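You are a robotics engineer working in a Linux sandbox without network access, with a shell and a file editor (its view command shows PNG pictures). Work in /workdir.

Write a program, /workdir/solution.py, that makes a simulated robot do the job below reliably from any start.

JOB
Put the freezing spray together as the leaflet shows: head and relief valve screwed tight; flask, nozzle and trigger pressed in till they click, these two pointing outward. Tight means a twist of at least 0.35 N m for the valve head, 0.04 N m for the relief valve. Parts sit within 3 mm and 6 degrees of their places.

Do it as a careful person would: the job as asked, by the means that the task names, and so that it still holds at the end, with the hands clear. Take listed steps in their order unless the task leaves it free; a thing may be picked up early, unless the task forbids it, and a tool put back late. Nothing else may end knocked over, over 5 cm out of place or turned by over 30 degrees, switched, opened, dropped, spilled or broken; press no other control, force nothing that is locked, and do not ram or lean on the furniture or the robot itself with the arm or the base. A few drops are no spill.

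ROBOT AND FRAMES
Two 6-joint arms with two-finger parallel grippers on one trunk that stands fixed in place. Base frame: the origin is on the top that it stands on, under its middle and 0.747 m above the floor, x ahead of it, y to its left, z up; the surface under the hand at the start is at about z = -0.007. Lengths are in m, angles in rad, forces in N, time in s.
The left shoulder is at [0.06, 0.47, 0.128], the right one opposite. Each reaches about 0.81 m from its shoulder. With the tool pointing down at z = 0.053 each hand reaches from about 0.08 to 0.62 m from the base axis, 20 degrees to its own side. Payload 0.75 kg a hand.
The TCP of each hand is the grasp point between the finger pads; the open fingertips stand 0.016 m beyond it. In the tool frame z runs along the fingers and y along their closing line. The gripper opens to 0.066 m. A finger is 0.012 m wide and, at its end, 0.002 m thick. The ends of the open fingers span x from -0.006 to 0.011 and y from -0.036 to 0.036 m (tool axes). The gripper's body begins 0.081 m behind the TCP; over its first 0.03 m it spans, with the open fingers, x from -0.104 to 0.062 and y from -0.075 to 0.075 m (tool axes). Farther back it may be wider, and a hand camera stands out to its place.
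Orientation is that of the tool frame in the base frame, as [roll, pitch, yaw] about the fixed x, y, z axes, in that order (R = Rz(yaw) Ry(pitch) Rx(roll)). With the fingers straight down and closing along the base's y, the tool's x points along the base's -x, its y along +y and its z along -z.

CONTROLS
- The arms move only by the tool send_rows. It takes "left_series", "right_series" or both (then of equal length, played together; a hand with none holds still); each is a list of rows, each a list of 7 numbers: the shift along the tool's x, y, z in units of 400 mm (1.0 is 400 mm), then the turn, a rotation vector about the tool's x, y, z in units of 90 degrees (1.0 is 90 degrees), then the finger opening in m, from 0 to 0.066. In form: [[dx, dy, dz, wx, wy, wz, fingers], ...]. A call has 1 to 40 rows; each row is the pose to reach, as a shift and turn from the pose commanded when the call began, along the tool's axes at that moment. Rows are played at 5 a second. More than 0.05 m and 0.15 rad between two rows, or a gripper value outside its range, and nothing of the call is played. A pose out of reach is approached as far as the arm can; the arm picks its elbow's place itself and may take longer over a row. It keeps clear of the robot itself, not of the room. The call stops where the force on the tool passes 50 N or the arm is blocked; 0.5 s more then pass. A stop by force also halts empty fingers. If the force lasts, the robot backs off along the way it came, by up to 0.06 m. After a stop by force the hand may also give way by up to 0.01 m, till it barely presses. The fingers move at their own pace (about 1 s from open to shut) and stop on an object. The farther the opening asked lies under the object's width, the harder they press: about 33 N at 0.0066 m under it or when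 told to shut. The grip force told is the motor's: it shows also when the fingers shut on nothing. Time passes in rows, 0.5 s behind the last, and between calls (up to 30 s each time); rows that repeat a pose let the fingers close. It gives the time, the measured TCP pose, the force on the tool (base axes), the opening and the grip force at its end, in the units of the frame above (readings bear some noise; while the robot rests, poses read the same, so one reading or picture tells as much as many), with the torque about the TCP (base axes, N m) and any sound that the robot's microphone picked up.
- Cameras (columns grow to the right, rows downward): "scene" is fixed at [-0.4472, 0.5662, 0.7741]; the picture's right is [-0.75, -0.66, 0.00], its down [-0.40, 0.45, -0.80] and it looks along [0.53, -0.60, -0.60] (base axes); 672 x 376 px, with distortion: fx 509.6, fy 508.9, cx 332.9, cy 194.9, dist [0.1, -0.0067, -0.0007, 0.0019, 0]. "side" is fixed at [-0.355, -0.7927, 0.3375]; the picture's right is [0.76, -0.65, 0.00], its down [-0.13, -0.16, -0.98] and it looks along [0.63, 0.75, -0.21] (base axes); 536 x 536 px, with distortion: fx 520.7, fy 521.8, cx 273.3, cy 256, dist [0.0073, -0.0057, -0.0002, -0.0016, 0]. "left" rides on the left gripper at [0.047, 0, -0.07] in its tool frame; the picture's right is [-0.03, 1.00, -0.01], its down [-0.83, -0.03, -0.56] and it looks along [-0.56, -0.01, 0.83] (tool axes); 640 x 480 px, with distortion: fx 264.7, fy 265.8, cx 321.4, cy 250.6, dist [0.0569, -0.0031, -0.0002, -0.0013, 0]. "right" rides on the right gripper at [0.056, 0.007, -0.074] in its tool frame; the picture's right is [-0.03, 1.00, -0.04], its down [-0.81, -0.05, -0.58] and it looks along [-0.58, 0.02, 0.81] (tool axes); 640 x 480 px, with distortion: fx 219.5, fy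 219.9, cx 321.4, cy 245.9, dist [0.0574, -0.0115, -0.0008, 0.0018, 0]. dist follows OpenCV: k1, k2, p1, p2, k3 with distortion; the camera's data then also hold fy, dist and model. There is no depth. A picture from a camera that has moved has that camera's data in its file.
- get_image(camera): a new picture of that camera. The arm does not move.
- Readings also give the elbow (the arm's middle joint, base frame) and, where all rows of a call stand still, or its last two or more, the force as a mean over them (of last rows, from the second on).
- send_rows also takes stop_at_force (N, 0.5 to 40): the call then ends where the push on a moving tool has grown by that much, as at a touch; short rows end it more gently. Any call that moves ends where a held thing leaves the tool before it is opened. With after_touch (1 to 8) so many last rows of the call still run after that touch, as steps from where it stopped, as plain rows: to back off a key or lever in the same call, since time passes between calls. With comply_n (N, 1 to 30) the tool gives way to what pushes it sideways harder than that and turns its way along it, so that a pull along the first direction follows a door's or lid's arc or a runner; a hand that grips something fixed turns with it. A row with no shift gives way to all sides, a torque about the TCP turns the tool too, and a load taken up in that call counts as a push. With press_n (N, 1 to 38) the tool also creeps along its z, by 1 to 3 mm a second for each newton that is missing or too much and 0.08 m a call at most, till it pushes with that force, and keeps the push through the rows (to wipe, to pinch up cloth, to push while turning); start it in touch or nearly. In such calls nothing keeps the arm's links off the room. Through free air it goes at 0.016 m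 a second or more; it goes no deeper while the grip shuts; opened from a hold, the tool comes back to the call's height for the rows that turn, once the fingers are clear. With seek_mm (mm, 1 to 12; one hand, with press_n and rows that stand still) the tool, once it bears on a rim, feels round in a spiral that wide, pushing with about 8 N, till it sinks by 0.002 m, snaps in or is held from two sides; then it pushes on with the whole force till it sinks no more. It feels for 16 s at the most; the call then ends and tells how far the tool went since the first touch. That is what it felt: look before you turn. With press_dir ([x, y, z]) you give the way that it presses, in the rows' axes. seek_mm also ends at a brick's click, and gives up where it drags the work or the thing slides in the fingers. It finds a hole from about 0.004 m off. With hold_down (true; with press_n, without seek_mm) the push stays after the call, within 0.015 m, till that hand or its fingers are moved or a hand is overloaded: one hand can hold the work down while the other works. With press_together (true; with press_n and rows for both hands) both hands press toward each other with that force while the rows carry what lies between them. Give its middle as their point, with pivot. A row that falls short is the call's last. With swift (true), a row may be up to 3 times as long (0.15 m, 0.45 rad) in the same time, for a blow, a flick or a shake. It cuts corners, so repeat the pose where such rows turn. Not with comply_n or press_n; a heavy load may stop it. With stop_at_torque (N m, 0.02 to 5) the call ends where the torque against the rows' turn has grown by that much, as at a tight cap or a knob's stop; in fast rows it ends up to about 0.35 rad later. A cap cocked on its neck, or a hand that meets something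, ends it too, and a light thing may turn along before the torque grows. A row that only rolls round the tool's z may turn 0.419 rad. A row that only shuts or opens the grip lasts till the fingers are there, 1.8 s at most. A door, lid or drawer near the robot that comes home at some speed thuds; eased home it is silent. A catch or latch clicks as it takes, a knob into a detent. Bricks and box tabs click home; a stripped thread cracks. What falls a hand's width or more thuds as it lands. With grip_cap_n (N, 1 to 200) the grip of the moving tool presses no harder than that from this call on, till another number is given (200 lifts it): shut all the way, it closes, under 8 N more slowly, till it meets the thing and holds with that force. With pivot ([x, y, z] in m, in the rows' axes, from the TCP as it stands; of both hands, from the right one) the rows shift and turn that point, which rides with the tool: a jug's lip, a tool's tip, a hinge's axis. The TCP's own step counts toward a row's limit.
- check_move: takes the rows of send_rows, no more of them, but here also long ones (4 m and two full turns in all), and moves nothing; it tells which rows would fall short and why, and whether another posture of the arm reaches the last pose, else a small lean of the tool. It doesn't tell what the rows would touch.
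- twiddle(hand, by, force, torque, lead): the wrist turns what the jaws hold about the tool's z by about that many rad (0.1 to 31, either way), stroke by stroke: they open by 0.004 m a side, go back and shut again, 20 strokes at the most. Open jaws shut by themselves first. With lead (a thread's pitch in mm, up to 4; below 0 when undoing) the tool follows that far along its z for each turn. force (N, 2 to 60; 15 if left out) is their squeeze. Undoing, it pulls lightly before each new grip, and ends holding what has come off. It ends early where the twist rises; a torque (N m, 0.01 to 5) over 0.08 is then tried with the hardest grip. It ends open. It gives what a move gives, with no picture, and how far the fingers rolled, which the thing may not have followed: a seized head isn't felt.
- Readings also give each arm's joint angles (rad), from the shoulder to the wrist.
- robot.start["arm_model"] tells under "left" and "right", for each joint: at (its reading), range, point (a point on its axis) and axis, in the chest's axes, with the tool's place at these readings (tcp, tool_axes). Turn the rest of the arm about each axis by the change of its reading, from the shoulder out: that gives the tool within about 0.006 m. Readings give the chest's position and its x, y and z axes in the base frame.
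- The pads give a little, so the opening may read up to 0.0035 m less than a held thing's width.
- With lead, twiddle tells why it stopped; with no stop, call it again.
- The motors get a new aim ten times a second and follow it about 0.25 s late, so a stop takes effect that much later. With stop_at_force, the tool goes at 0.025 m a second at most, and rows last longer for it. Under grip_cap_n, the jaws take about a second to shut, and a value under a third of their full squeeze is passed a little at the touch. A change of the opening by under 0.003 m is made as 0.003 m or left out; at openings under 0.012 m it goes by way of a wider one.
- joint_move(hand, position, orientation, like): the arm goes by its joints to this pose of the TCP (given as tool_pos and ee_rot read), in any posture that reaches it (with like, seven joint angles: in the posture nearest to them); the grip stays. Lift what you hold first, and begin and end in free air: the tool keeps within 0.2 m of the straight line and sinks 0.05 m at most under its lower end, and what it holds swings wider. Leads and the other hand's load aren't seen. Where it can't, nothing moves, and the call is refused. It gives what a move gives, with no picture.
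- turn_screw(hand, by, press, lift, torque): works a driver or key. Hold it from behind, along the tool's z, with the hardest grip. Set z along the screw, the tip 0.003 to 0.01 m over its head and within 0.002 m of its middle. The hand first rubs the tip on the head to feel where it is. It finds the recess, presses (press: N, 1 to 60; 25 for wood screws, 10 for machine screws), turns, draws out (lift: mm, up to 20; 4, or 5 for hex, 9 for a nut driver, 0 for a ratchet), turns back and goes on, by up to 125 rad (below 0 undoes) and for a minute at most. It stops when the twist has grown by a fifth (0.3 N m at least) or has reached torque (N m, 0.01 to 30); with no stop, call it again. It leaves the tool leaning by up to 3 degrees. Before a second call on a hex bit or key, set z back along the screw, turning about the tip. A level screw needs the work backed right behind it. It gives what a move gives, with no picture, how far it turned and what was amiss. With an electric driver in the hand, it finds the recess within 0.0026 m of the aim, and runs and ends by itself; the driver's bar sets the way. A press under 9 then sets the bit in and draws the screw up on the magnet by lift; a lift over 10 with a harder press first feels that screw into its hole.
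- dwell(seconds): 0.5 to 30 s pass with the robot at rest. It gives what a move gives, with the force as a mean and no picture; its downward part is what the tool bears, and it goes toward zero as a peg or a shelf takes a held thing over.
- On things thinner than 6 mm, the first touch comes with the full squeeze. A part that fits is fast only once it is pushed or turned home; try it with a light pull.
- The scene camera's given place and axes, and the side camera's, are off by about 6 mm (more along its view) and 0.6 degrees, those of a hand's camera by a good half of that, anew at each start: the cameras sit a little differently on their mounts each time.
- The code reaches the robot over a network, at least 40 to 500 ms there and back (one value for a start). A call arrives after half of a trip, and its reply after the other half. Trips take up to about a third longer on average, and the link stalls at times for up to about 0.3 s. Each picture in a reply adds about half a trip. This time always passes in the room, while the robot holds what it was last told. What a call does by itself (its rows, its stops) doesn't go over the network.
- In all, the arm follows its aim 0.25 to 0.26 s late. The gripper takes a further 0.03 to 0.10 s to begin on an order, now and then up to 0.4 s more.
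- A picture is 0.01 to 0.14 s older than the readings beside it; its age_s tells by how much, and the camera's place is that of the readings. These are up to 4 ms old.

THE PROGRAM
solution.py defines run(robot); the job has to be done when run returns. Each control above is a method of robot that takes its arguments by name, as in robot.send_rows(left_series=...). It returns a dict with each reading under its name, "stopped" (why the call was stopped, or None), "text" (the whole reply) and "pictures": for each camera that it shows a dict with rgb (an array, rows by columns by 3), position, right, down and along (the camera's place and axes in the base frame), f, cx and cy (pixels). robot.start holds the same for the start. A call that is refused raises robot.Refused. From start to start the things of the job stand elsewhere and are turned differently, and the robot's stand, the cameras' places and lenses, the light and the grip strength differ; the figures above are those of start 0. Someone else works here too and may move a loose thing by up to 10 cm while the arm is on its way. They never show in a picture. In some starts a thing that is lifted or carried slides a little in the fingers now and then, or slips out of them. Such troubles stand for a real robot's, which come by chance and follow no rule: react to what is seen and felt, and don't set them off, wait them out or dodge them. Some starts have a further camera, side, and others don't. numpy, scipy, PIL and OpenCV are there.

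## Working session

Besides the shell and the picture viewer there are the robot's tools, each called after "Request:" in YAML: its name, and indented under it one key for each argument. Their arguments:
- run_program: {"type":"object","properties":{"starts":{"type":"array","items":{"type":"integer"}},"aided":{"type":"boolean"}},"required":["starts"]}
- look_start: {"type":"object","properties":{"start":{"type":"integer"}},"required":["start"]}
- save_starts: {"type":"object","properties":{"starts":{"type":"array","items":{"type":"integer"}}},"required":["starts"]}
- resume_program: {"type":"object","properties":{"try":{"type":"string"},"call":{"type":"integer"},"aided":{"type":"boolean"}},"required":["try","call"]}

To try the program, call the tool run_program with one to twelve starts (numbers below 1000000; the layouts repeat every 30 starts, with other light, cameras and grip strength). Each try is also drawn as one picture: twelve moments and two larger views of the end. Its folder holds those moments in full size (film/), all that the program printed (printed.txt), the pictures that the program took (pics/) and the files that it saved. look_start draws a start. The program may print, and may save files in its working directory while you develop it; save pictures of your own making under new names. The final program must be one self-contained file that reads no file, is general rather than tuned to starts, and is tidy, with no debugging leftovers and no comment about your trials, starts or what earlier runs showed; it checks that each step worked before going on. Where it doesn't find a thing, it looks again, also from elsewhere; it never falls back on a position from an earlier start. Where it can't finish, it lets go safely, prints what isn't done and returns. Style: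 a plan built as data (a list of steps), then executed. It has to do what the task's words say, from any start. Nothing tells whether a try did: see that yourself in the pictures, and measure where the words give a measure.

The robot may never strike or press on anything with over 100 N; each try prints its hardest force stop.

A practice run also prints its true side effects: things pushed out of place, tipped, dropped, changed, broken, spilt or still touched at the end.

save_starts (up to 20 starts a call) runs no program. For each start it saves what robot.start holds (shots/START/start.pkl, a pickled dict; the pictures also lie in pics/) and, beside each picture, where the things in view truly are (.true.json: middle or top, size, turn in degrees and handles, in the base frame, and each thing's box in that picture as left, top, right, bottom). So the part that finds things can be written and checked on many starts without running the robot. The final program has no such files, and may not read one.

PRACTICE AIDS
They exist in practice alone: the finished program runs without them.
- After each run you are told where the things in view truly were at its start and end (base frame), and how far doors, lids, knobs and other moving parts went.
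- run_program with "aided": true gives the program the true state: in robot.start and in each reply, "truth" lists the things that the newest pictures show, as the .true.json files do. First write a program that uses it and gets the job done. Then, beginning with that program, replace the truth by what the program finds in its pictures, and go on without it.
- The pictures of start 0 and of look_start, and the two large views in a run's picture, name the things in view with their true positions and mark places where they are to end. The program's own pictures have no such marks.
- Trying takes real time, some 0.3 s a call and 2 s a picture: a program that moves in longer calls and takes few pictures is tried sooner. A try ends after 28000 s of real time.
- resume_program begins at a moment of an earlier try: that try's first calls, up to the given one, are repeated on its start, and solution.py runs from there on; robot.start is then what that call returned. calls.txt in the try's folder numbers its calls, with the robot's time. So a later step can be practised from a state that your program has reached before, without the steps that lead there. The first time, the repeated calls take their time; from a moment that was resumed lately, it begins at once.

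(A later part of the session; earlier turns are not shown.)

```bash
cd /workdir && wc -l lib/*.py && cat lib/i_handling.py
```

```text
   98 lib/a_geometry.py
  157 lib/b_solids.py
   76 lib/c_shapes.py
  142 lib/d_pictures.py
  175 lib/e_belief.py
  112 lib/f_fitting.py
  252 lib/g_world.py
  169 lib/h_arm.py
  507 lib/i_handling.py
  361 lib/j_job.py
 2049 total


# ---------------------------------------------------------------- handling the parts

@dataclass(frozen=True)
class Part:
    """Where a part goes and how it is held; lengths in mm."""

    on: str              # what carries it in the end
    seat: tuple          # its place on that
    entry: float         # how far over its place it begins to engage
    bears: float         # if it stops higher over its place than this, it has caught on an edge
    tips: float          # how high on it the fingertips take hold
    width: float         # how far they are open then
    room: float = 16     # how much wider they come to it; less, inside a soft, round part
    grip: float = 0      # the opening that they are told, to take hold
    lean: float = 0      # how far the hand leans, for room or for reach
    thread: float = 0    # how far over its place it rests until it is screwed down
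    clicks: bool = False
    ledge: tuple = None  # the finger opening and height at which it can be pushed from above


PARTS = {
    "foot": Part("spot", (0, 0, 0), 5, 8, 13, 32.5, room=-14, grip=40),
    "flask": Part("foot", (0, 0, 8), 18, 5, 107, 33.7, clicks=True, ledge=(37, 104.9)),
    "sleeve": Part("flask", (0, 0, 17.9), 109, 5, 53, 55.3),
    "ring": Part("flask", (0, 0, 104.9), 29, 5, -6, 39, room=18, grip=39),
    "tube": Part("flask", (0, 0, 34.3), 93, 4, 98, 12.8, lean=12 * DEG),
    "head": Part("flask", (0, 0, 109.2), 32, 12, 13, 51.2, thread=7.5),
    "valve": Part("head", (0, 0, 36.5), 9, 5.7, 15, 17, thread=3.2),
    "trigger": Part("head", (-PEG_OFFSET, 0, 38.2), 11, 7, 5, 13.8, clicks=True, ledge=(0, 22)),
    "nozzle": Part("head", (PEG_OFFSET, 0, 38.2), 11, 7, 23.5, 5.4, clicks=True, ledge=(8, 20.8)),
}

FEELERS = [(0, 0), (0, 0), (1.3, 0), (-1.3, 0), (0, 1.3), (0, -1.3)]
PARKED = (0.18, 0.38, 0.22)
ROUNDS = ([PARKED, (0.18, 0.28, 0.22), (0.18, 0.18, 0.22), (0.18, 0.08, 0.22)],
          [(0.28, 0.42, 0.29), (0.28, 0.3, 0.29), (0.28, 0.14, 0.29), (0.08, 0.22, 0.22),
           (0.08, 0.31, 0.22)])
SEARCH_ORDER = ("foot", "ring", "valve", "stand", "head", "tube", "nozzle", "trigger", "sleeve",
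                "flask")


class Handler:
    """Finds, takes, carries and seats parts."""

    def __init__(self, robot):
        self.robot, self.reply = robot, robot.start
        self.world = World(robot.start)
        self.things = self.world.things
        self.arms = [Arm(self, side) for side in self.world.tools]
        self.spot = Node(self.world.belief, self.world.table)
        self.mounted = []
        self.steadying = None
        self.source, self.gripped = None, 0.0
        self.misses = []
        self.clicked = False

    def call(self, control, **arguments):
        try:
            self.reply = getattr(self.robot, control)(**arguments)
        except self.robot.Refused as refusal:
            raise Setback(f"a move was refused: {refusal}") from refusal
        self.world.read(self.reply)
        self.clicked |= any(word in str(self.reply.get("heard")) for word in ("snap", "click"))
        return self.reply

    def anchor(self):
        """A stop makes both arms forget their aims."""
        for arm in self.arms:
            arm.anchor()

    def load(self, arm):
        return next((thing for thing in self.things.values() if thing.parent is arm.tool), None)

    def carrier(self, name):
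        return self.things.get(PARTS[name].on, self.spot)

    def apart(self, one, other):
        """How far two things are from each other, if their places are known."""
        one, other = self.things[one], self.things[other]
        return norm((one.pose - other.pose)[:2, 3]) if one.parent and other.parent else np.inf

    def seat(self, name, over=0.0):
        """A part's place on its carrier, pointing outward."""
        place = PARTS[name].seat
        return turned(frame((place + over * Z) * self.world.mm), bearing(place))

    def hand_at(self, pose, height, yaw, lean=0.0):
        """The hand facing yaw, with its fingertips so many mm up the axis of a pose."""
        axes = pointing(yaw - bearing(pose[:3, 0]), lean)
        return pose @ frame(height * self.world.mm * Z, axes) @ frame(-TIPS)

    # Looking

    def look(self, arm, *names):
        """Take a picture, and tell for each thing how far it shows where it is believed to be."""
        view = arm.view()
        return {name: self.world.observe(self.things[name], view, 0.2) for name in names}

    def review(self, arm, wanted):
        """Check what lies loose in sight, search for what has moved, and tell if one thing shows."""
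        view, seen = arm.view(), []
        for name in SEARCH_ORDER:
            thing = self.things[name]
            if thing.parent is self.world.table or name == wanted:
                thing.loosen(spread([1, 1, 0], [0, 0, 0 if thing.round else 1]))
                merit = self.world.observe(thing, view, 0.25 if name == wanted else 0.5)
                if merit > 0 or (merit < -0.15 or name == wanted) and self.locate([name], [view]):
                    seen.append(name)
        return wanted in seen

    def unsettle(self, shift=1.0):
        """The spray may have slid, and its soft foot gives under the holding hand."""
        sag = 1.5 if self.steadying else 0
        self.things["foot"].loosen(spread([shift, shift, sag], [sag / 5, sag / 5, 0]))

    def lose(self, name):
        self.things[name].parent = None
        raise Setback(f"the {name} is not where it was")

    def lost(self):
        return [name for name in SEARCH_ORDER if not self.things[name].parent]

    def locate(self, names, views):
        if "ring" in names and "sleeve" in self.mounted and self.locate_on_neck(views):
            names = [name for name in names if name != "ring"]
        found = [self.world.locate(self.things[name], views) for name in names]
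        for thing in (self.things[name] for name in ("ring", "valve") if name in names):
            if thing.parent and self.things["stand"].parent:
                floor = self.world.floor_under(thing.pose, thing.shape.points)
                thing.tie(frame(floor * self.world.mm * Z), spread([np.inf, np.inf, 0.5], np.inf))
        self.world.read(self.reply)
        return all(found)

    def locate_on_neck(self, views):
        flask, span = self.things["flask"], spread([5, 5, 7], [15, 15, 0])
        places = [flask.pose @ self.seat("ring", over) for over in (0, 10, 20)]
        return self.world.search(self.things["ring"], views, flask, places, span, span / 2)

    def find(self, *names):
        """Look over the table with the free hands, and again from elsewhere, till these are found."""
        for stations in ROUNDS:
            views = []
            for arm in self.arms:
                if arm is not self.steadying and not self.load(arm):
                    self.make_way(arm)
                    arm.fingers = WIDE_OPEN
                    for station in stations:
                        self.travel(arm, arm.station(*station))
                        views.append(arm.view())
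            self.locate(self.lost(), views)
            missing = [name for name in names if not self.things[name].parent]
            if not missing:
                return
        raise Setback("not found: " + ", ".join(missing))

    # Moving

    def travel(self, arm, goal):
        """Take the hand and its load to a goal, or over it, on a taut line over everything."""
        start, load, count = arm.pose, self.load(arm), 36
        relief = self.world.relief(arm.tool, load)
        bodies = [arm.tool.body(), arm.tool.body(opening=arm.fingers)]
        bodies += [self.world.body(load)] if load else []
        points = apply(inverse(start), np.vstack([b.world(b.shape.points) for b in bodies]))
        swing = (arm.swing(goal) - arm.swing(start)) * np.r_[0, 0, 0, Z]
        way, routes = twist_between(start, nudged(goal, -swing)), []
        for pace in (1, 3, 1 / 3):
            poses = [nudged(nudged(start, way * share), swing * share ** pace)
                     for share in np.linspace(0, 1, count + 1)]
            heights = [pose[2, 3] + max(relief.lack(apply(pose, points), 0.016).max() + 0.012, 0)
                       for pose in poses]
            routes.append((max(heights) + 0.02 * (pace != 1), poses, np.array(heights)))
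        _, poses, heights = min(routes, key=lambda route: route[0])
        corners = sorted(ConvexHull([*enumerate(heights), (0, -1), (count, -1)]).vertices)[:-2]
        route = [shifted(poses[i], (np.interp(i, corners, heights[corners]) - poses[i][2, 3]) * Z)
                 for i in sorted({*corners, *range(0, count, 9)})]
        if route[0][2, 3] > start[2, 3] + 0.002:
            arm.move(route[0], step=0.012)
        arm.move(*route[1:])

    def make_way(self, arm):
        for other in self.arms:
            if other is not arm and other is not self.steadying:
                self.park(other)

    def parked(self, arm):
        return norm((arm.pose - arm.station(*PARKED))[:3, 3]) < 0.03

    def park(self, arm):
        if not self.parked(arm):
            self.travel(arm, arm.station(*PARKED))

    def roomiest(self, arm, name, poses):
        """Of some poses of the hand on a part, the one with most room that is not far swung."""
        relief = self.world.relief(arm.tool, self.things[name])
        hand = arm.tool.body(opening=self.gape(name)).shape.points * MM

        def cost(pose):
            crowding = sum(ramp(relief.lack(apply(pose, hand), margin), -margin, 0).sum()
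                           * (0.004 / margin) ** 2 for margin in (0.004, 0.01, 0.024))
            tried = sum(norm(twist_between(pose, miss) / spread(12, 25)) < 1 for miss in self.misses)
            return crowding + arm.strain(pose) + 3 * tried

        return min(poses, key=cost)

    # Taking

    def gape(self, name):
        return min((PARTS[name].width + PARTS[name].room) * self.world.mm, WIDE_OPEN)

    def grasp(self, arm, name):
        """The hand's pose on a part, in the part's frame."""
        part, thing, mm = PARTS[name], self.things[name], self.world.mm
        stand, middle, tips = self.world.body(self.things["stand"]), thing.pose, part.tips
        off_rest = stand.local(middle[:3, 3]) - RESTS.get(name, 0)
        yaws = arm.inward + np.arange(-150, 151, 15) * DEG
        leans = [part.lean] if part.lean else [0, -10 * DEG, -20 * DEG]
        if name in ("nozzle", "trigger"):
            yaws, leans = [bearing(-middle[:3, 0])], [0]
            if arm.tool.joints_for(self.hand_at(middle, tips, yaws[0])) is None:
                yaws = [bearing(middle[:3, 0])]
            if norm(off_rest[:2]) > 4:
                tips = max(tips, PIN + 2.5)
        elif name == "ring" and norm(off_rest / [8, 25, 6]) < 1:
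            middle = shifted(middle, -np.clip(off_rest[0], -3.5, 3.5) * mm * stand.pose[:3, 0])
            skews = [0] if self.apart("ring", "valve") > 0.055 else [-8, 0, 8]
            yaws = [bearing(way * stand.pose[:3, 1]) + skew * DEG for way in (1, -1) for skew in skews]
        elif name == "ring":
            tips, leans = 0, [0]
        poses = [self.hand_at(middle, tips, yaw, lean) for yaw in yaws for lean in leans]
        if name == "nozzle":
            barrel = middle @ frame(32.4 * mm * Z)
            poses += [barrel @ frame(0 * Z, rot(roll * DEG * X)) @ inverse(barrel)
                      @ self.hand_at(middle, 28, yaws[0]) for roll in (-30, -20, 20, 30)]
        return inverse(thing.pose) @ self.roomiest(arm, name, poses)

    def pick(self, arm, name):
        part, thing = PARTS[name], self.things[name]
        arm.fingers = WIDE_OPEN
        grasp = self.grasp(arm, name)
        for _ in range(3):
            planned = thing.pose @ grasp
            self.travel(arm, arm.within_reach(shifted(planned, 0.075 * Z)))
            if not self.review(arm, name):
                self.lose(name)
            grasp = self.grasp(arm, name)
            if norm(twist_between(planned, thing.pose @ grasp) / spread(12, 20)) < 1:
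                break
        arm.fingers = self.gape(name)
        arm.move(shifted(thing.pose @ grasp, 0.034 * Z), step=0.02)
        if self.look(arm, name)[name] < 0:
            self.lose(name)
        arm.settle(shifted(thing.pose @ grasp, 0.026 * Z), leeway=FAIR)
        arm.move(shifted(thing.pose @ grasp, 0.003 * Z), step=0.008)
        thing.loosen(spread([1, 1, 0], 0))
        if self.look(arm, name)[name] < -0.1:
            self.lose(name)
        if abs(apply(grasp, TIPS)[2]) < 0.001:
            self.sink(arm, shifted(thing.pose @ grasp, -0.001 * Z))
        else:
            arm.settle(thing.pose @ grasp, leeway=spread(0.8, 1))
        self.source = thing.pose
        self.misses.append(thing.pose @ grasp)
        if (arm.pose - thing.pose @ grasp)[2, 3] < 0.005:
            arm.grip(part.grip * self.world.mm)
        if abs(arm.tool.opening - part.width * self.world.mm) > 0.004:
            arm.grip(self.gape(name))
            thing.loosen(spread([3, 3, 0], [0, 0, 0 if thing.round else 6]))
            raise Setback(f"the fingers missed the {name}")
        held = inverse(arm.pose) @ turned(thing.pose, bearing(grasp[:3, 0]) * thing.round)
        held[1, 3] *= name != "ring"
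        thing.put(arm.tool, held, spread(1, [1, 2, 1.5]))
        self.gripped = arm.tool.opening
        self.check_hold(arm, name)
        arm.move(shifted(arm.pose, 0.025 * Z), step=0.008)
        if apply(grasp, TIPS)[2] < -0.003:
            arm.grip(35 * self.world.mm)  # clear of the bars; flat sides keep the ring from swivelling
        self.check_hold(arm, name)
        self.misses = []

    def check_hold(self, arm, name, *others):
        """See how a part lies in the fingers now, for it may have slid; tell how the others show."""
        thing, view = self.things[name], arm.view()
        for slide in (spread([0.7, 0.2, 0.7], [0.4, 1.5, 0.4]), spread([4, 1, 5], [2, 10, 3])):
            thing.loosen(slide)
            if name == "ring":
                self.world.choose_shape(thing, view, OVAL_RINGS)
            if self.world.observe(thing, view, 0.2) > 0 and self.holds(arm, name):
                return {other: self.world.observe(self.things[other], view, 0.2) for other in others}
        if name == "ring" or not self.holds(arm, name):
            thing.parent = None
            arm.grip(self.gape(name))
        raise Setback(f"the {name} does not show in the fingers")

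    def holds(self, arm, name):
        """Whether a part is still in the fingers; the limp ring does not show in their opening."""
        if name == "ring":
            return self.things[name].local[2, 3] < TIPS[2] + 0.006
        return self.gripped / 3 < arm.tool.opening < self.gripped + 0.004

    # Seating

    def place(self, arm, name, yaw=None):
        """Carry the held part over its place and lower it till it bears or clicks."""
        part, thing, mm = PARTS[name], self.things[name], self.world.mm
        carrier, seat = self.carrier(name), self.seat(name)
        if name not in ("nozzle", "trigger"):
            poses = [pose @ inverse(thing.local) for pose in all_turns(carrier.pose @ seat, 36)]
            best = (self.roomiest(arm, name, poses) if yaw is None else
                    max(poses, key=lambda pose: pose[:3, 1] @ pointing(yaw)[:, 1]))
            seat = inverse(carrier.pose) @ best @ thing.local

        def goal(over, aside=(0, 0)):
            pose = carrier.pose @ shifted(seat, over * mm * Z) @ inverse(thing.local)
            return shifted(pose, pose[:3, :2] @ aside * MM * [1, 1, 0])

        self.size_up(arm, name, goal(part.entry + 14))
        self.travel(arm, goal(part.entry + 14))
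        arm.settle(goal(part.entry + 6), thing.local[:3, 3], ROUGH)
        self.check_hold(arm, name, *self.mounted)
        if name == "ring":
            tips = self.world.body(carrier).local(apply(goal(0), arm.tool.body().shape.points * MM))
            arm.settle(goal(RIM + 2 - tips[:, 2].min()), thing.local[:3, 3], spread(0.7, 1.5))
            arm.roll(0, 49 * mm)
            arm.move(goal(11), step=0.008)  # should it cling to the fingers, it comes off round the neck
            arm.roll(0, WIDE_OPEN)
            return
        height = part.entry
        for aside in FEELERS:
            arm.settle(goal(height + 3, aside), thing.local[:3, 3], ROUGH if name == "foot" else FINE)
            height = part.thread + self.sink(arm, goal(part.thread, aside)) / mm
            if self.clicked or height < part.bears:
                break
            arm.creep(shifted(arm.pose, 0.004 * Z))
            self.unsettle()
            self.check_hold(arm, name, *self.mounted)
        else:
            raise Setback(f"the {name} caught on its way in")
        if part.clicks:
            self.press(arm, height * mm)

    def unhook_ring(self, arm):
        """Brush the ring off the neck's rim, where it hangs, with the shut fingertips."""
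        ring, flask = self.things["ring"], self.things["flask"]
        high = unit((flask.pose[:3, 3] - ring.pose[:3, 3] - 0.02 * ring.pose[:3, 2]) * [1, 1, 0])
        yaw = arm.closing_along(high)
        self.travel(arm, self.hand_at(flask.pose, RIM + 18, yaw))
        self.look(arm, *self.mounted, "ring")
        arm.grip(0)
        for out, up in ((0, 8), (4, 1.5), (11, 1.5), (14, 1.5), (17, 1.5)):
            arm.settle(shifted(self.hand_at(flask.pose, RIM + up, yaw), out * self.world.mm * high),
                       leeway=spread(0.7, 1))

    def ring_offset(self, arm):
        """See from straight above how far the ring lies off the middle of the flask's shoulder."""
        ring, flask, seat = self.things["ring"], self.things["flask"], self.seat("ring")
        arm.fingers = WIDE_OPEN
        self.travel(arm, self.hand_at(flask.pose, RIM + 14, arm.inward) @ frame(-0.045 * X))
        self.unsettle()
        ring.put(flask, seat, spread([2, 2, 0.5], [1, 1, 0]))
        view = arm.view()
        for name in self.mounted:
            self.world.observe(self.things[name], view, 0.2)
        fit = self.world.fit(ring, view)
        if fit.support < 0.3:
            raise Setback("the ring does not lie on the flask's shoulder")
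        return (fit.pose - flask.pose @ seat)[:3, 3] * [1, 1, 0]

    def nudge_ring(self, offset):
        """Lean one finger over the shoulder's edge, which pushes the ring back to the middle."""
        flask, out = self.things["flask"], unit(offset)
        lean = np.r_[0, 0, 0, 21 * DEG * np.cross(out, Z)]

        def beside(arm, radius, height):
            tip = shifted(flask.pose, (radius * out + height * Z) * self.world.mm)
            between = shifted(nudged(tip, lean), -rot(lean[3:]) @ out * WIDE_OPEN / 2)
            return self.hand_at(between, 0, arm.closing_along(out))

        arm = min(self.arms, key=lambda arm: arm.strain(beside(arm, 29, RIM + 26)) + self.parked(arm))
        self.make_way(arm)
        arm.fingers = WIDE_OPEN
        self.travel(arm, beside(arm, 29, RIM + 26))
        self.look(arm, *self.mounted)
        arm.move(beside(arm, 29, 110), step=0.01)
        self.look(arm, *self.mounted)
        arm.settle(beside(arm, 30, 98.5), leeway=spread(1, 2))
        for radius in np.arange(26, 22, -0.5):
            arm.creep(beside(arm, radius, 98.5))
            if (apply(arm.pose, TIPS) - apply(beside(arm, 25.4, 98.5), TIPS)) @ out < 0:
                break
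        arm.creep(beside(arm, 30, 102))
        arm.move(beside(arm, 29, RIM + 26), step=0.012)
        return arm

    def size_up(self, arm, name, above):
        """Stop beside the way down, where the held part does not hide the spray, and look."""
        if not self.mounted:
            return
        side = np.sign(above[:3, 1] @ [1, 0.7 * arm.sign, 0])
        for aside in ([0.02, 0.06 * side], [0.06, 0.04 * side]):
            self.travel(arm, arm.within_reach(shifted(above, above[:3, :2] @ aside * [1, 1, 0])))
            for stray in (1, 6):
                self.unsettle(stray)
                if max(self.check_hold(arm, name, *self.mounted).values()) > 0.15:
                    return
        if not self.steadying:
            self.things["foot"].parent = None
        raise Setback("the spray is not where it was")

    def sink(self, arm, goal):
        """Lower the hand in short steps till it bears on something; tell how far it is from the goal."""
        top = height = (arm.pose - goal)[2, 3]
        self.clicked, stalls = False, 0
        while height > -0.002 and stalls < (2 if height < 0.003 else 3) and not self.clicked:
            step = 0.01 if 0.014 < height < top - 0.03 else 0.003
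            arm.creep(shifted(goal, (height - step) * Z), 3 * stalls)
            before, height = height, (arm.pose - goal)[2, 3]
            stalls = stalls + 1 if before - height < 0.001 else 0
        return height

    def press(self, arm, height):
        """Press a part that is so high over its seat ever harder, till it clicks or the hand slips."""
        start, bounds = arm.pose, [0.003, 0.003, max(height, 0) + 0.003]
        try:
            for force in range(12, 45, 4):
                if self.clicked or norm((arm.pose - start)[:3, 3] / bounds) > 1:
                    break
                arm.bear(force)
        except Setback:
            arm.anchor()
        arm.bear(0)

    def let_go(self, arm, name):
        """Take the fingers off a part that is in its place."""
        arm.grip(self.gape(name))
        while abs(arm.tool.opening - arm.fingers) > 0.005 and arm.pose[2, 3] < 0.16:
            arm.grip(arm.tool.opening + 0.002)
            arm.creep(shifted(arm.pose, 0.003 * Z))
            arm.grip(self.gape(name))
        self.set_on(name, PARTS[name].thread)

    def set_on(self, name, over):
        """Believe a part to be about this far over its place."""
        thing, carrier = self.things[name], self.carrier(name)
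        local = inverse(carrier.pose) @ thing.pose
        if name == "foot":
            thing.put(self.world.table, frame([*thing.pose[:2, 3], 0]), spread([3, 3, 0.3], 0))
        else:
            seat = turned(frame(self.seat(name, over)[:3, 3]), bearing(local[:3, 0]))
            sigmas = spread([2, 2, 9], [9, 9, 0]) if name == "ring" else spread([1, 1, 3], [1, 1, 4])
            thing.put(carrier, seat, sigmas)
            self.unsettle()

    def push_home(self, arm, name):
        """Push a part the rest of its way with the fingertips."""
        part, thing = PARTS[name], self.things[name]
        yaw, seat = arm.inward + arm.swing(arm.pose), self.seat(name)
        rise = max((thing.local - seat)[2, 3], 0) + 0.026
        self.travel(arm, shifted(self.hand_at(thing.parent.pose @ seat, part.ledge[1], yaw), rise * Z))
        self.look(arm, *self.mounted, name)
        arm.grip(part.ledge[0] * self.world.mm)
        goal = self.hand_at(thing.parent.pose @ seat, part.ledge[1], yaw)
        arm.settle(shifted(goal, (rise - 0.002 if part.ledge[0] else rise - 0.02) * Z))
        height = self.sink(arm, goal)
        if not thing.round:
            self.turn_outward(arm, name)
        self.press(arm, height)
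        arm.move(shifted(arm.pose, 0.01 * Z), step=0.008)

    def turn_outward(self, arm, name):
        """Turn a part on its peg till it points outward; once it has clicked it no longer turns."""
        thing = self.things[name]
        for _ in range(6):
            thing.loosen(spread([0.5, 0.5, 1], [2, 2, 5]))
            seen = self.look(arm, *self.mounted, name)[name] > 0
            error = twist_between(self.seat(name), thing.local)[5]
            if self.clicked or seen and abs(error) < 2 * DEG:
                return
            arm.roll(error, arm.fingers)
        raise Setback(f"the {name} does not point outward")

    def inspect(self, arm, *names):
        """Look at the spray from the side, if need be from several, till these parts show."""
        centre = self.things["foot"].pose[:3, 3]
        top = max(body.world(body.shape.points)[:, 2].max()
                  for body in (self.world.body(self.things[n]) for n in (*self.mounted, *names)))
        unseen = set(names)
        for swing in (0, 0.5, -0.3):
            yaw = bearing(centre - arm.tool.shoulder) - arm.sign * swing
            self.travel(arm, frame([*centre[:2], max(top + 0.03, 0.17)], pointing(yaw)) @ frame(0.09 * X))
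            if arm.fingers < WIDE_OPEN:
                arm.grip(WIDE_OPEN)
            merits = self.look(arm, *dict.fromkeys([*self.mounted, *names]))
            unseen -= {name for name in names if merits[name] > 0}
            if not unseen:
                break
        return unseen

    def misplaced(self, name, over=0.0):
        """Whether a part is seen farther from its place than it may be."""
        thing = self.things[name]
        miss = twist_between(self.seat(name, over), thing.local)
        middle = carried(miss[:, None], PARTS[name].tips * self.world.mm * Z)[:3, 0]
        turn = miss[3:] if name in ("nozzle", "trigger") else turn_onto(Z, thing.local[:3, 2])
        return norm(middle) > 0.003 or norm(turn) > 6 * DEG
```

```bash
cd /workdir && cat lib/j_job.py
```

```text
# ---------------------------------------------------------------- the job

@dataclass(frozen=True)
class Thread:
    """How a part is screwed down."""

    pitch: float    # mm
    seated: float   # N m, the twists of two strokes together once it no longer runs freely
    tight: float    # the twist read once it is tight, with a margin for the wrist's friction
    push: float     # N, with which each hand bears down while it is tightened
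    squeeze: float  # N, so that the fingers slip before the thread strips


THREADS = {"head": Thread(2, 0.4, 0.52, 12, 200), "valve": Thread(1, 0.22, 0.13, 5, 24)}
RESTING_PUSH = 6


class Job(Handler):
    """The steps that the plan is made of. Each can be tried again after a setback."""

    def __init__(self, robot):
        super().__init__(robot)
        self.holder, self.worker = self.arms
        self.strokes = dict.fromkeys(THREADS, 0)

    def survey(self):
        self.anchor()
        for arm in self.arms:
            back = frame([0.22, np.clip(arm.pose[1, 3], -0.4, 0.4), 0.24], arm.pose[:3, :3])
            arm.move(back, arm.station(*PARKED))
        self.find(*SEARCH_ORDER)
        side = self.things["stand"].pose[1, 3] - self.things["flask"].pose[1, 3]
        self.holder, self.worker = sorted(self.arms, key=lambda arm: arm.sign * side)

    def set_foot(self):
        """Stand the foot on a free spot that both hands reach well."""
        foot = self.things["foot"]
        if not foot.parent:
            self.find("foot")
        self.make_way(None)
        relief = self.world.relief(None, foot)
        level = self.world.table.pose[2, 3]

        def cost(spot):
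            at = np.array([[*spot, level]])
            stretch = sum(max(norm(spot - arm.tool.shoulder[:2]) - easy, 0) ** 2
                          for arm, easy in ((self.worker, 0.45), (self.holder, 0.47))) / 0.03 ** 2
            crowding = sum(weight * (relief.lack(at, margin)[0] > 0.002)
                           for margin, weight in ((0.055, 100), (0.06, 2), (0.07, 1)))
            low = [self.things[name] for name in ("ring", "valve", "head") if self.things[name].parent]
            crowding += sum(ramp(norm(spot - thing.pose[:2, 3]), 0.125, 0.085) * 4 for thing in low)
            return stretch + crowding + ((spot[0] - 0.14) / 0.06) ** 2

        best = min(map(np.array, product(np.arange(0.09, 0.2, 0.005), np.arange(-0.08, 0.08, 0.005))),
                   key=cost)
        if foot.parent is self.world.table and cost(foot.pose[:2, 3]) < cost(best) + 1.1:
            self.mounted = ["foot"]
        else:
            self.spot.nominal = frame([*best, 0])
            self.mount("foot")

    def fetch(self, name):
        """Have a part in the hand on its side of the table."""
        thing = self.things[name]
        lost = [other for other in (name, "foot") if not self.things[other].parent]
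        if lost:
            self.find(*lost)
        arm = self.worker if name in RESTS else self.holder
        if name == "foot":
            arm = max(self.arms, key=lambda arm: (thing.parent is arm.tool, arm.sign * thing.pose[1, 3]))
        if arm is self.steadying:
            self.release()
        self.make_way(arm)
        if thing.parent is not arm.tool:
            self.pick(arm, name)
        return arm

    def mount(self, name):
        part, arm = PARTS[name], self.fetch(name)
        self.place(arm, name)
        self.let_go(arm, name)
        if part.clicks and not self.clicked:
            self.push_home(arm, name)
        if not (part.clicks and self.clicked):
            if self.inspect(arm, name):
                self.things[name].parent = None
                raise Setback(f"the {name} does not show in its place")
            if part.clicks or name != "foot" and self.misplaced(name, part.thread):
                raise Setback(f"the {name} has not gone home")
        else:
            self.fasten(name)
            self.inspect(arm, name)
        self.mounted.append(name)

    def lay_ring(self):
        """Drop the ring over the neck, and see to it that it falls to the shoulder."""
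        arm, ring = self.worker, self.things["ring"]
        if not ring.parent:
            self.find("ring")
        if ring.parent is not self.things["flask"]:
            self.place(self.fetch("ring"), "ring")
        for _ in range(4):
            self.set_on("ring", 0)
            if self.inspect(arm, "ring") and not self.locate_on_neck([arm.view()]):
                self.lose("ring")
            if (ring.local - self.seat("ring"))[2, 3] < 0.005:
                return
            self.unhook_ring(arm)
        raise Setback("the ring hangs on the neck")

    def centre_ring(self):
        """A ring that lies off centre is squeezed out under the head."""
        arm = self.worker
        for tolerance in np.linspace(0.7, 1.2, 12) * MM:
            offset = self.ring_offset(arm)
            if norm(offset) < tolerance:
                break
            arm = self.nudge_ring(offset)
        self.mounted.append("ring")

    def fasten(self, name):
        thing = self.things[name]
        seat = turned(frame(self.seat(name)[:3, 3]), bearing(thing.local[:3, 0]))
        thing.tie(seat, spread([0.3, 0.3, 0.5], [0.4, 0.4, np.inf]))

    def level_hand(self, back):
        """The holding hand level with the sleeve, this far back from it."""
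        centre = self.world.body(self.things["flask"]).world(73 * Z)
        yaw = bearing(centre - self.holder.tool.shoulder)
        return frame(centre, pointing(yaw, 86 * DEG)) @ frame(-back * Z)

    def steady(self):
        """Take the sleeve from the side and press it down, which keeps the flask from turning."""
        arm = self.holder
        if not self.steadying:
            self.make_way(None)
            arm.grip(WIDE_OPEN)
            arm.anchor(arm.joints_for(shifted(self.level_hand(0.11), 0.13 * Z)))
            self.steadying = arm
            arm.move(self.level_hand(0.07))
            self.look(arm, *self.mounted)
            arm.settle(self.level_hand(0.055), leeway=FAIR)
            self.look(arm, *self.mounted)
        arm.move(self.level_hand(0), step=0.01)
        arm.settle(self.level_hand(0), leeway=FAIR)
        arm.grip(0)
        if abs(arm.tool.opening - PARTS["sleeve"].width * self.world.mm) > 0.005:
            self.release()
            raise Setback("the fingers missed the sleeve")
        arm.bear(RESTING_PUSH)
        self.unsettle(1.5)

    def release(self):
        arm = self.steadying
        if arm:
            arm.roll(0, WIDE_OPEN)
            for back in (0, 0.005, 0.02, 0.045, 0.08):
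                arm.settle(shifted(self.level_hand(back), -0.005 * Z), leeway=ROUGH)
            arm.move(shifted(self.level_hand(0.11), 0.13 * Z))
            arm.anchor(arm.joints_for(arm.station(*PARKED)))
            self.steadying = None

    def stroke_start(self):
        """Quarter turns from this yaw keep the working hand's camera off the holding hand."""
        return (45 + 25 * self.worker.sign) * DEG

    def over_axis(self, name, yaw, clear=0.0):
        """The working hand with its own axis on that of a mounted part."""
        return self.hand_at(self.things[name].pose, PARTS[name].tips + clear, yaw) @ frame(TIPS * X)

    def come_over(self, name, yaw):
        """Bring the open working hand down round a mounted part."""
        arm = self.worker
        arm.fingers = self.gape(name)
        self.travel(arm, arm.within_reach(self.over_axis(name, yaw, 55)))
        self.things[name].loosen(spread([0.5, 0.5, 1], [0.5, 0.5, 3]))
        self.look(arm, *self.mounted)
        arm.settle(self.over_axis(name, yaw, 35), leeway=FAIR)
        self.look(arm, *self.mounted)
        arm.move(self.over_axis(name, yaw, 2), step=0.01)

    def line_up(self, name, yaw):
        """Swing the opened fingers back round a mounted part, and centre them on it."""
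        arm = self.worker
        if not arm.fingers:
            arm.roll(wrap(arm.inward + arm.swing(arm.pose) - yaw), self.gape(name), grip_cap_n=200)
        self.unsettle()
        self.things["head"].loosen(spread(0.2, [0, 0, 5]))
        self.things[name].loosen(spread([0, 0, 0.3], 0))
        self.look(arm, *self.mounted)
        arm.settle(self.over_axis(name, yaw), leeway=spread([1.2, 1.2, 1.5], 1.3))

    def turn(self, name, angle):
        """Grip a part, turn it clockwise, and tell the twist that it then takes."""
        arm = self.worker
        arm.roll(angle, 0, grip_cap_n=THREADS[name].squeeze)
        if abs(arm.tool.opening - PARTS[name].width * self.world.mm) > 0.0045:
            raise Setback(f"the fingers missed the {name}")
        self.things[name].nominal = turned(self.things[name].nominal, -angle)
        return arm.reading("wrist_torque")[2]

    def screw(self, name):
        """Run a part down by quarter turns, more warily toward the end, and tighten it."""
        thing, thread, yaw = self.things[name], THREADS[name], self.stroke_start()
        if name in self.mounted:
            self.come_over(name, yaw)
        else:
            self.place(self.fetch(name), name, yaw)
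            self.let_go(self.worker, name)
            self.mounted.append(name)
        twists = [0.0]
        for stroke in range(19):
            self.line_up(name, yaw)
            self.strokes[name] += 1
            parts = 1 if self.strokes[name] < 10 else 3
            for _ in range(parts):
                twists.append(self.turn(name, np.pi / 2 / parts))
                if sum(twists[-2:]) > thread.seated:
                    break
            lead = min(thread.pitch / 4 * MM, (thing.local - self.seat(name))[2, 3])
            thing.nominal = shifted(thing.nominal, -lead * Z)
            if (sum(twists[-2:]) > thread.seated or stroke > 15) and self.tighten(name, yaw):
                thing.loosen(spread([0.5, 0.5, 2], [1, 1, 0]))
                self.fasten(name)
                return
        raise Setback(f"the {name} does not come tight")

    def tighten(self, name, yaw):
        """Bear down with both hands, turn a seated part in small steps, and tell if it is tight."""
        arm, thread = self.worker, THREADS[name]
        self.line_up(name, yaw)
        self.turn(name, 0)
        self.holder.bear(max(thread.push, RESTING_PUSH))
        arm.bear(thread.push)
        tight = any(self.turn(name, 2 * DEG) > thread.tight for _ in range(20))
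        self.holder.bear(RESTING_PUSH)
        arm.grip(self.gape(name), grip_cap_n=200)
        return tight

    def face(self):
        """Turn the whole spray by its head, so that the pegs stand clear of the holding hand."""
        arm, head, yaw = self.worker, self.things["head"], self.stroke_start()
        for _ in range(4):
            self.travel(arm, arm.within_reach(self.over_axis("head", yaw, 60)))
            self.unsettle(1.5)
            if not self.world.search(head, [arm.view()], head.parent, all_turns(head.pose),
                                     spread([3, 3, 0], [0, 0, 16]), spread([2, 2, 1], [1, 1, 10])):
                raise Setback("the pegs do not show")
            self.fasten("head")
            angle = (bearing(head.pose[:3, 0]) - bearing(self.holder.pose[:3, 1])) % np.pi
            if abs(np.sin(angle)) < 0.4:
                return
            self.come_over("head", yaw)
            self.holder.bear(0)
            strokes = int(angle / 1.75) + 1
            for _ in range(strokes):
                self.line_up("head", yaw)
                self.turn("head", angle / strokes)
            arm.grip(WIDE_OPEN)
            self.holder.bear(RESTING_PUSH)
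        raise Setback("the spray does not turn")

    def snug(self):
        """Make sure that pressing on the pegs has not loosened the head."""
        axis = self.things["head"].pose[:3, 0]
        yaw = bearing(axis * np.sign(axis[0]))
        self.come_over("head", yaw)
        if not self.tighten("head", yaw):
            raise Setback("the head does not come tight")

    def finish(self):
        self.park(self.worker)
        self.release()
        self.unsettle(1.5)
        names = ("head", "valve", "trigger", "nozzle")
        unseen = self.inspect(self.worker, *names)
        self.park(self.worker)
        amiss = [name for name in names if name in unseen or self.misplaced(name)]
        if amiss:
            raise Setback("not seen in place: " + ", ".join(amiss))

    def recover(self):
        """After a setback, bring the hands up into free air and look for what is lost."""
        for arm in self.arms:
            if arm is self.steadying and not arm.fingers:
                arm.bear(RESTING_PUSH)
            if arm is self.steadying or self.parked(arm):
                continue
            load = self.load(arm)
            if load and not self.holds(arm, load.name):
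                load.parent = None
            if not self.load(arm):
                arm.grip(max(arm.fingers, arm.tool.opening + 0.012 * (not arm.fingers)), grip_cap_n=200)
            self.travel(arm, shifted(arm.pose, max(0.17 - arm.pose[2, 3], 0.01) * Z))
            if self.lost():
                arm.grip(arm.fingers if self.load(arm) else WIDE_OPEN)
                self.locate(self.lost(), [arm.view()])

    def give_up(self):
        """Put back what is held, and take the hands away."""
        for arm in self.arms:
            load = self.load(arm)
            if load:
                goal = self.source @ inverse(load.local)
                self.travel(arm, shifted(goal, (0.11 if load.name == "tube" else 0.03) * Z))
                self.sink(arm, goal)
                arm.grip(self.gape(load.name))
                load.put(self.world.table, inverse(self.world.table.pose) @ load.pose, ROUGH)
        self.make_way(None)
        self.release()


PLAN = [
    ("find the parts", Job.survey),
    ("stand the foot where both hands reach it", Job.set_foot),
    ("press the flask into the foot", Job.mount, "flask"),
    ("slide the sleeve over the flask", Job.mount, "sleeve"),
    ("lay the seal ring round the neck", Job.lay_ring),
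    ("centre the seal ring on the flask's shoulder", Job.centre_ring),
    ("hang the dip tube into the flask", Job.mount, "tube"),
    ("set the valve head on the neck", Job.mount, "head"),
    ("hold the spray steady", Job.steady),
    ("screw the valve head tight", Job.screw, "head"),
    ("screw the relief valve on tight", Job.screw, "valve"),
    ("turn the pegs clear of the holding hand", Job.face),
    ("press the trigger on, pointing outward", Job.mount, "trigger"),
    ("press the nozzle on, pointing outward", Job.mount, "nozzle"),
    ("check that the valve head is still tight", Job.snug),
    ("clear the hands and check the spray", Job.finish),
]
TRIES = 4


def attempt(job, action, *arguments):
    """Carry out an action; tell what went wrong, if anything did."""
    try:
        action(job, *arguments)
    except Setback as setback:
        return str(setback)
    return None


def execute(job, plan):
    for number, (title, *step) in enumerate(plan):
        for _ in range(TRIES):
            trouble = attempt(job, *step)
            if not trouble:
                break
            print(f"Setback ({title}): {trouble}")
            attempt(job, Job.recover)
        else:
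            attempt(job, Job.give_up)
            print("Not done: " + "; ".join(title for title, *_ in plan[number:]))
            return
    print("The spray is put together.")


def run(robot):
    execute(Job(robot), PLAN)
```

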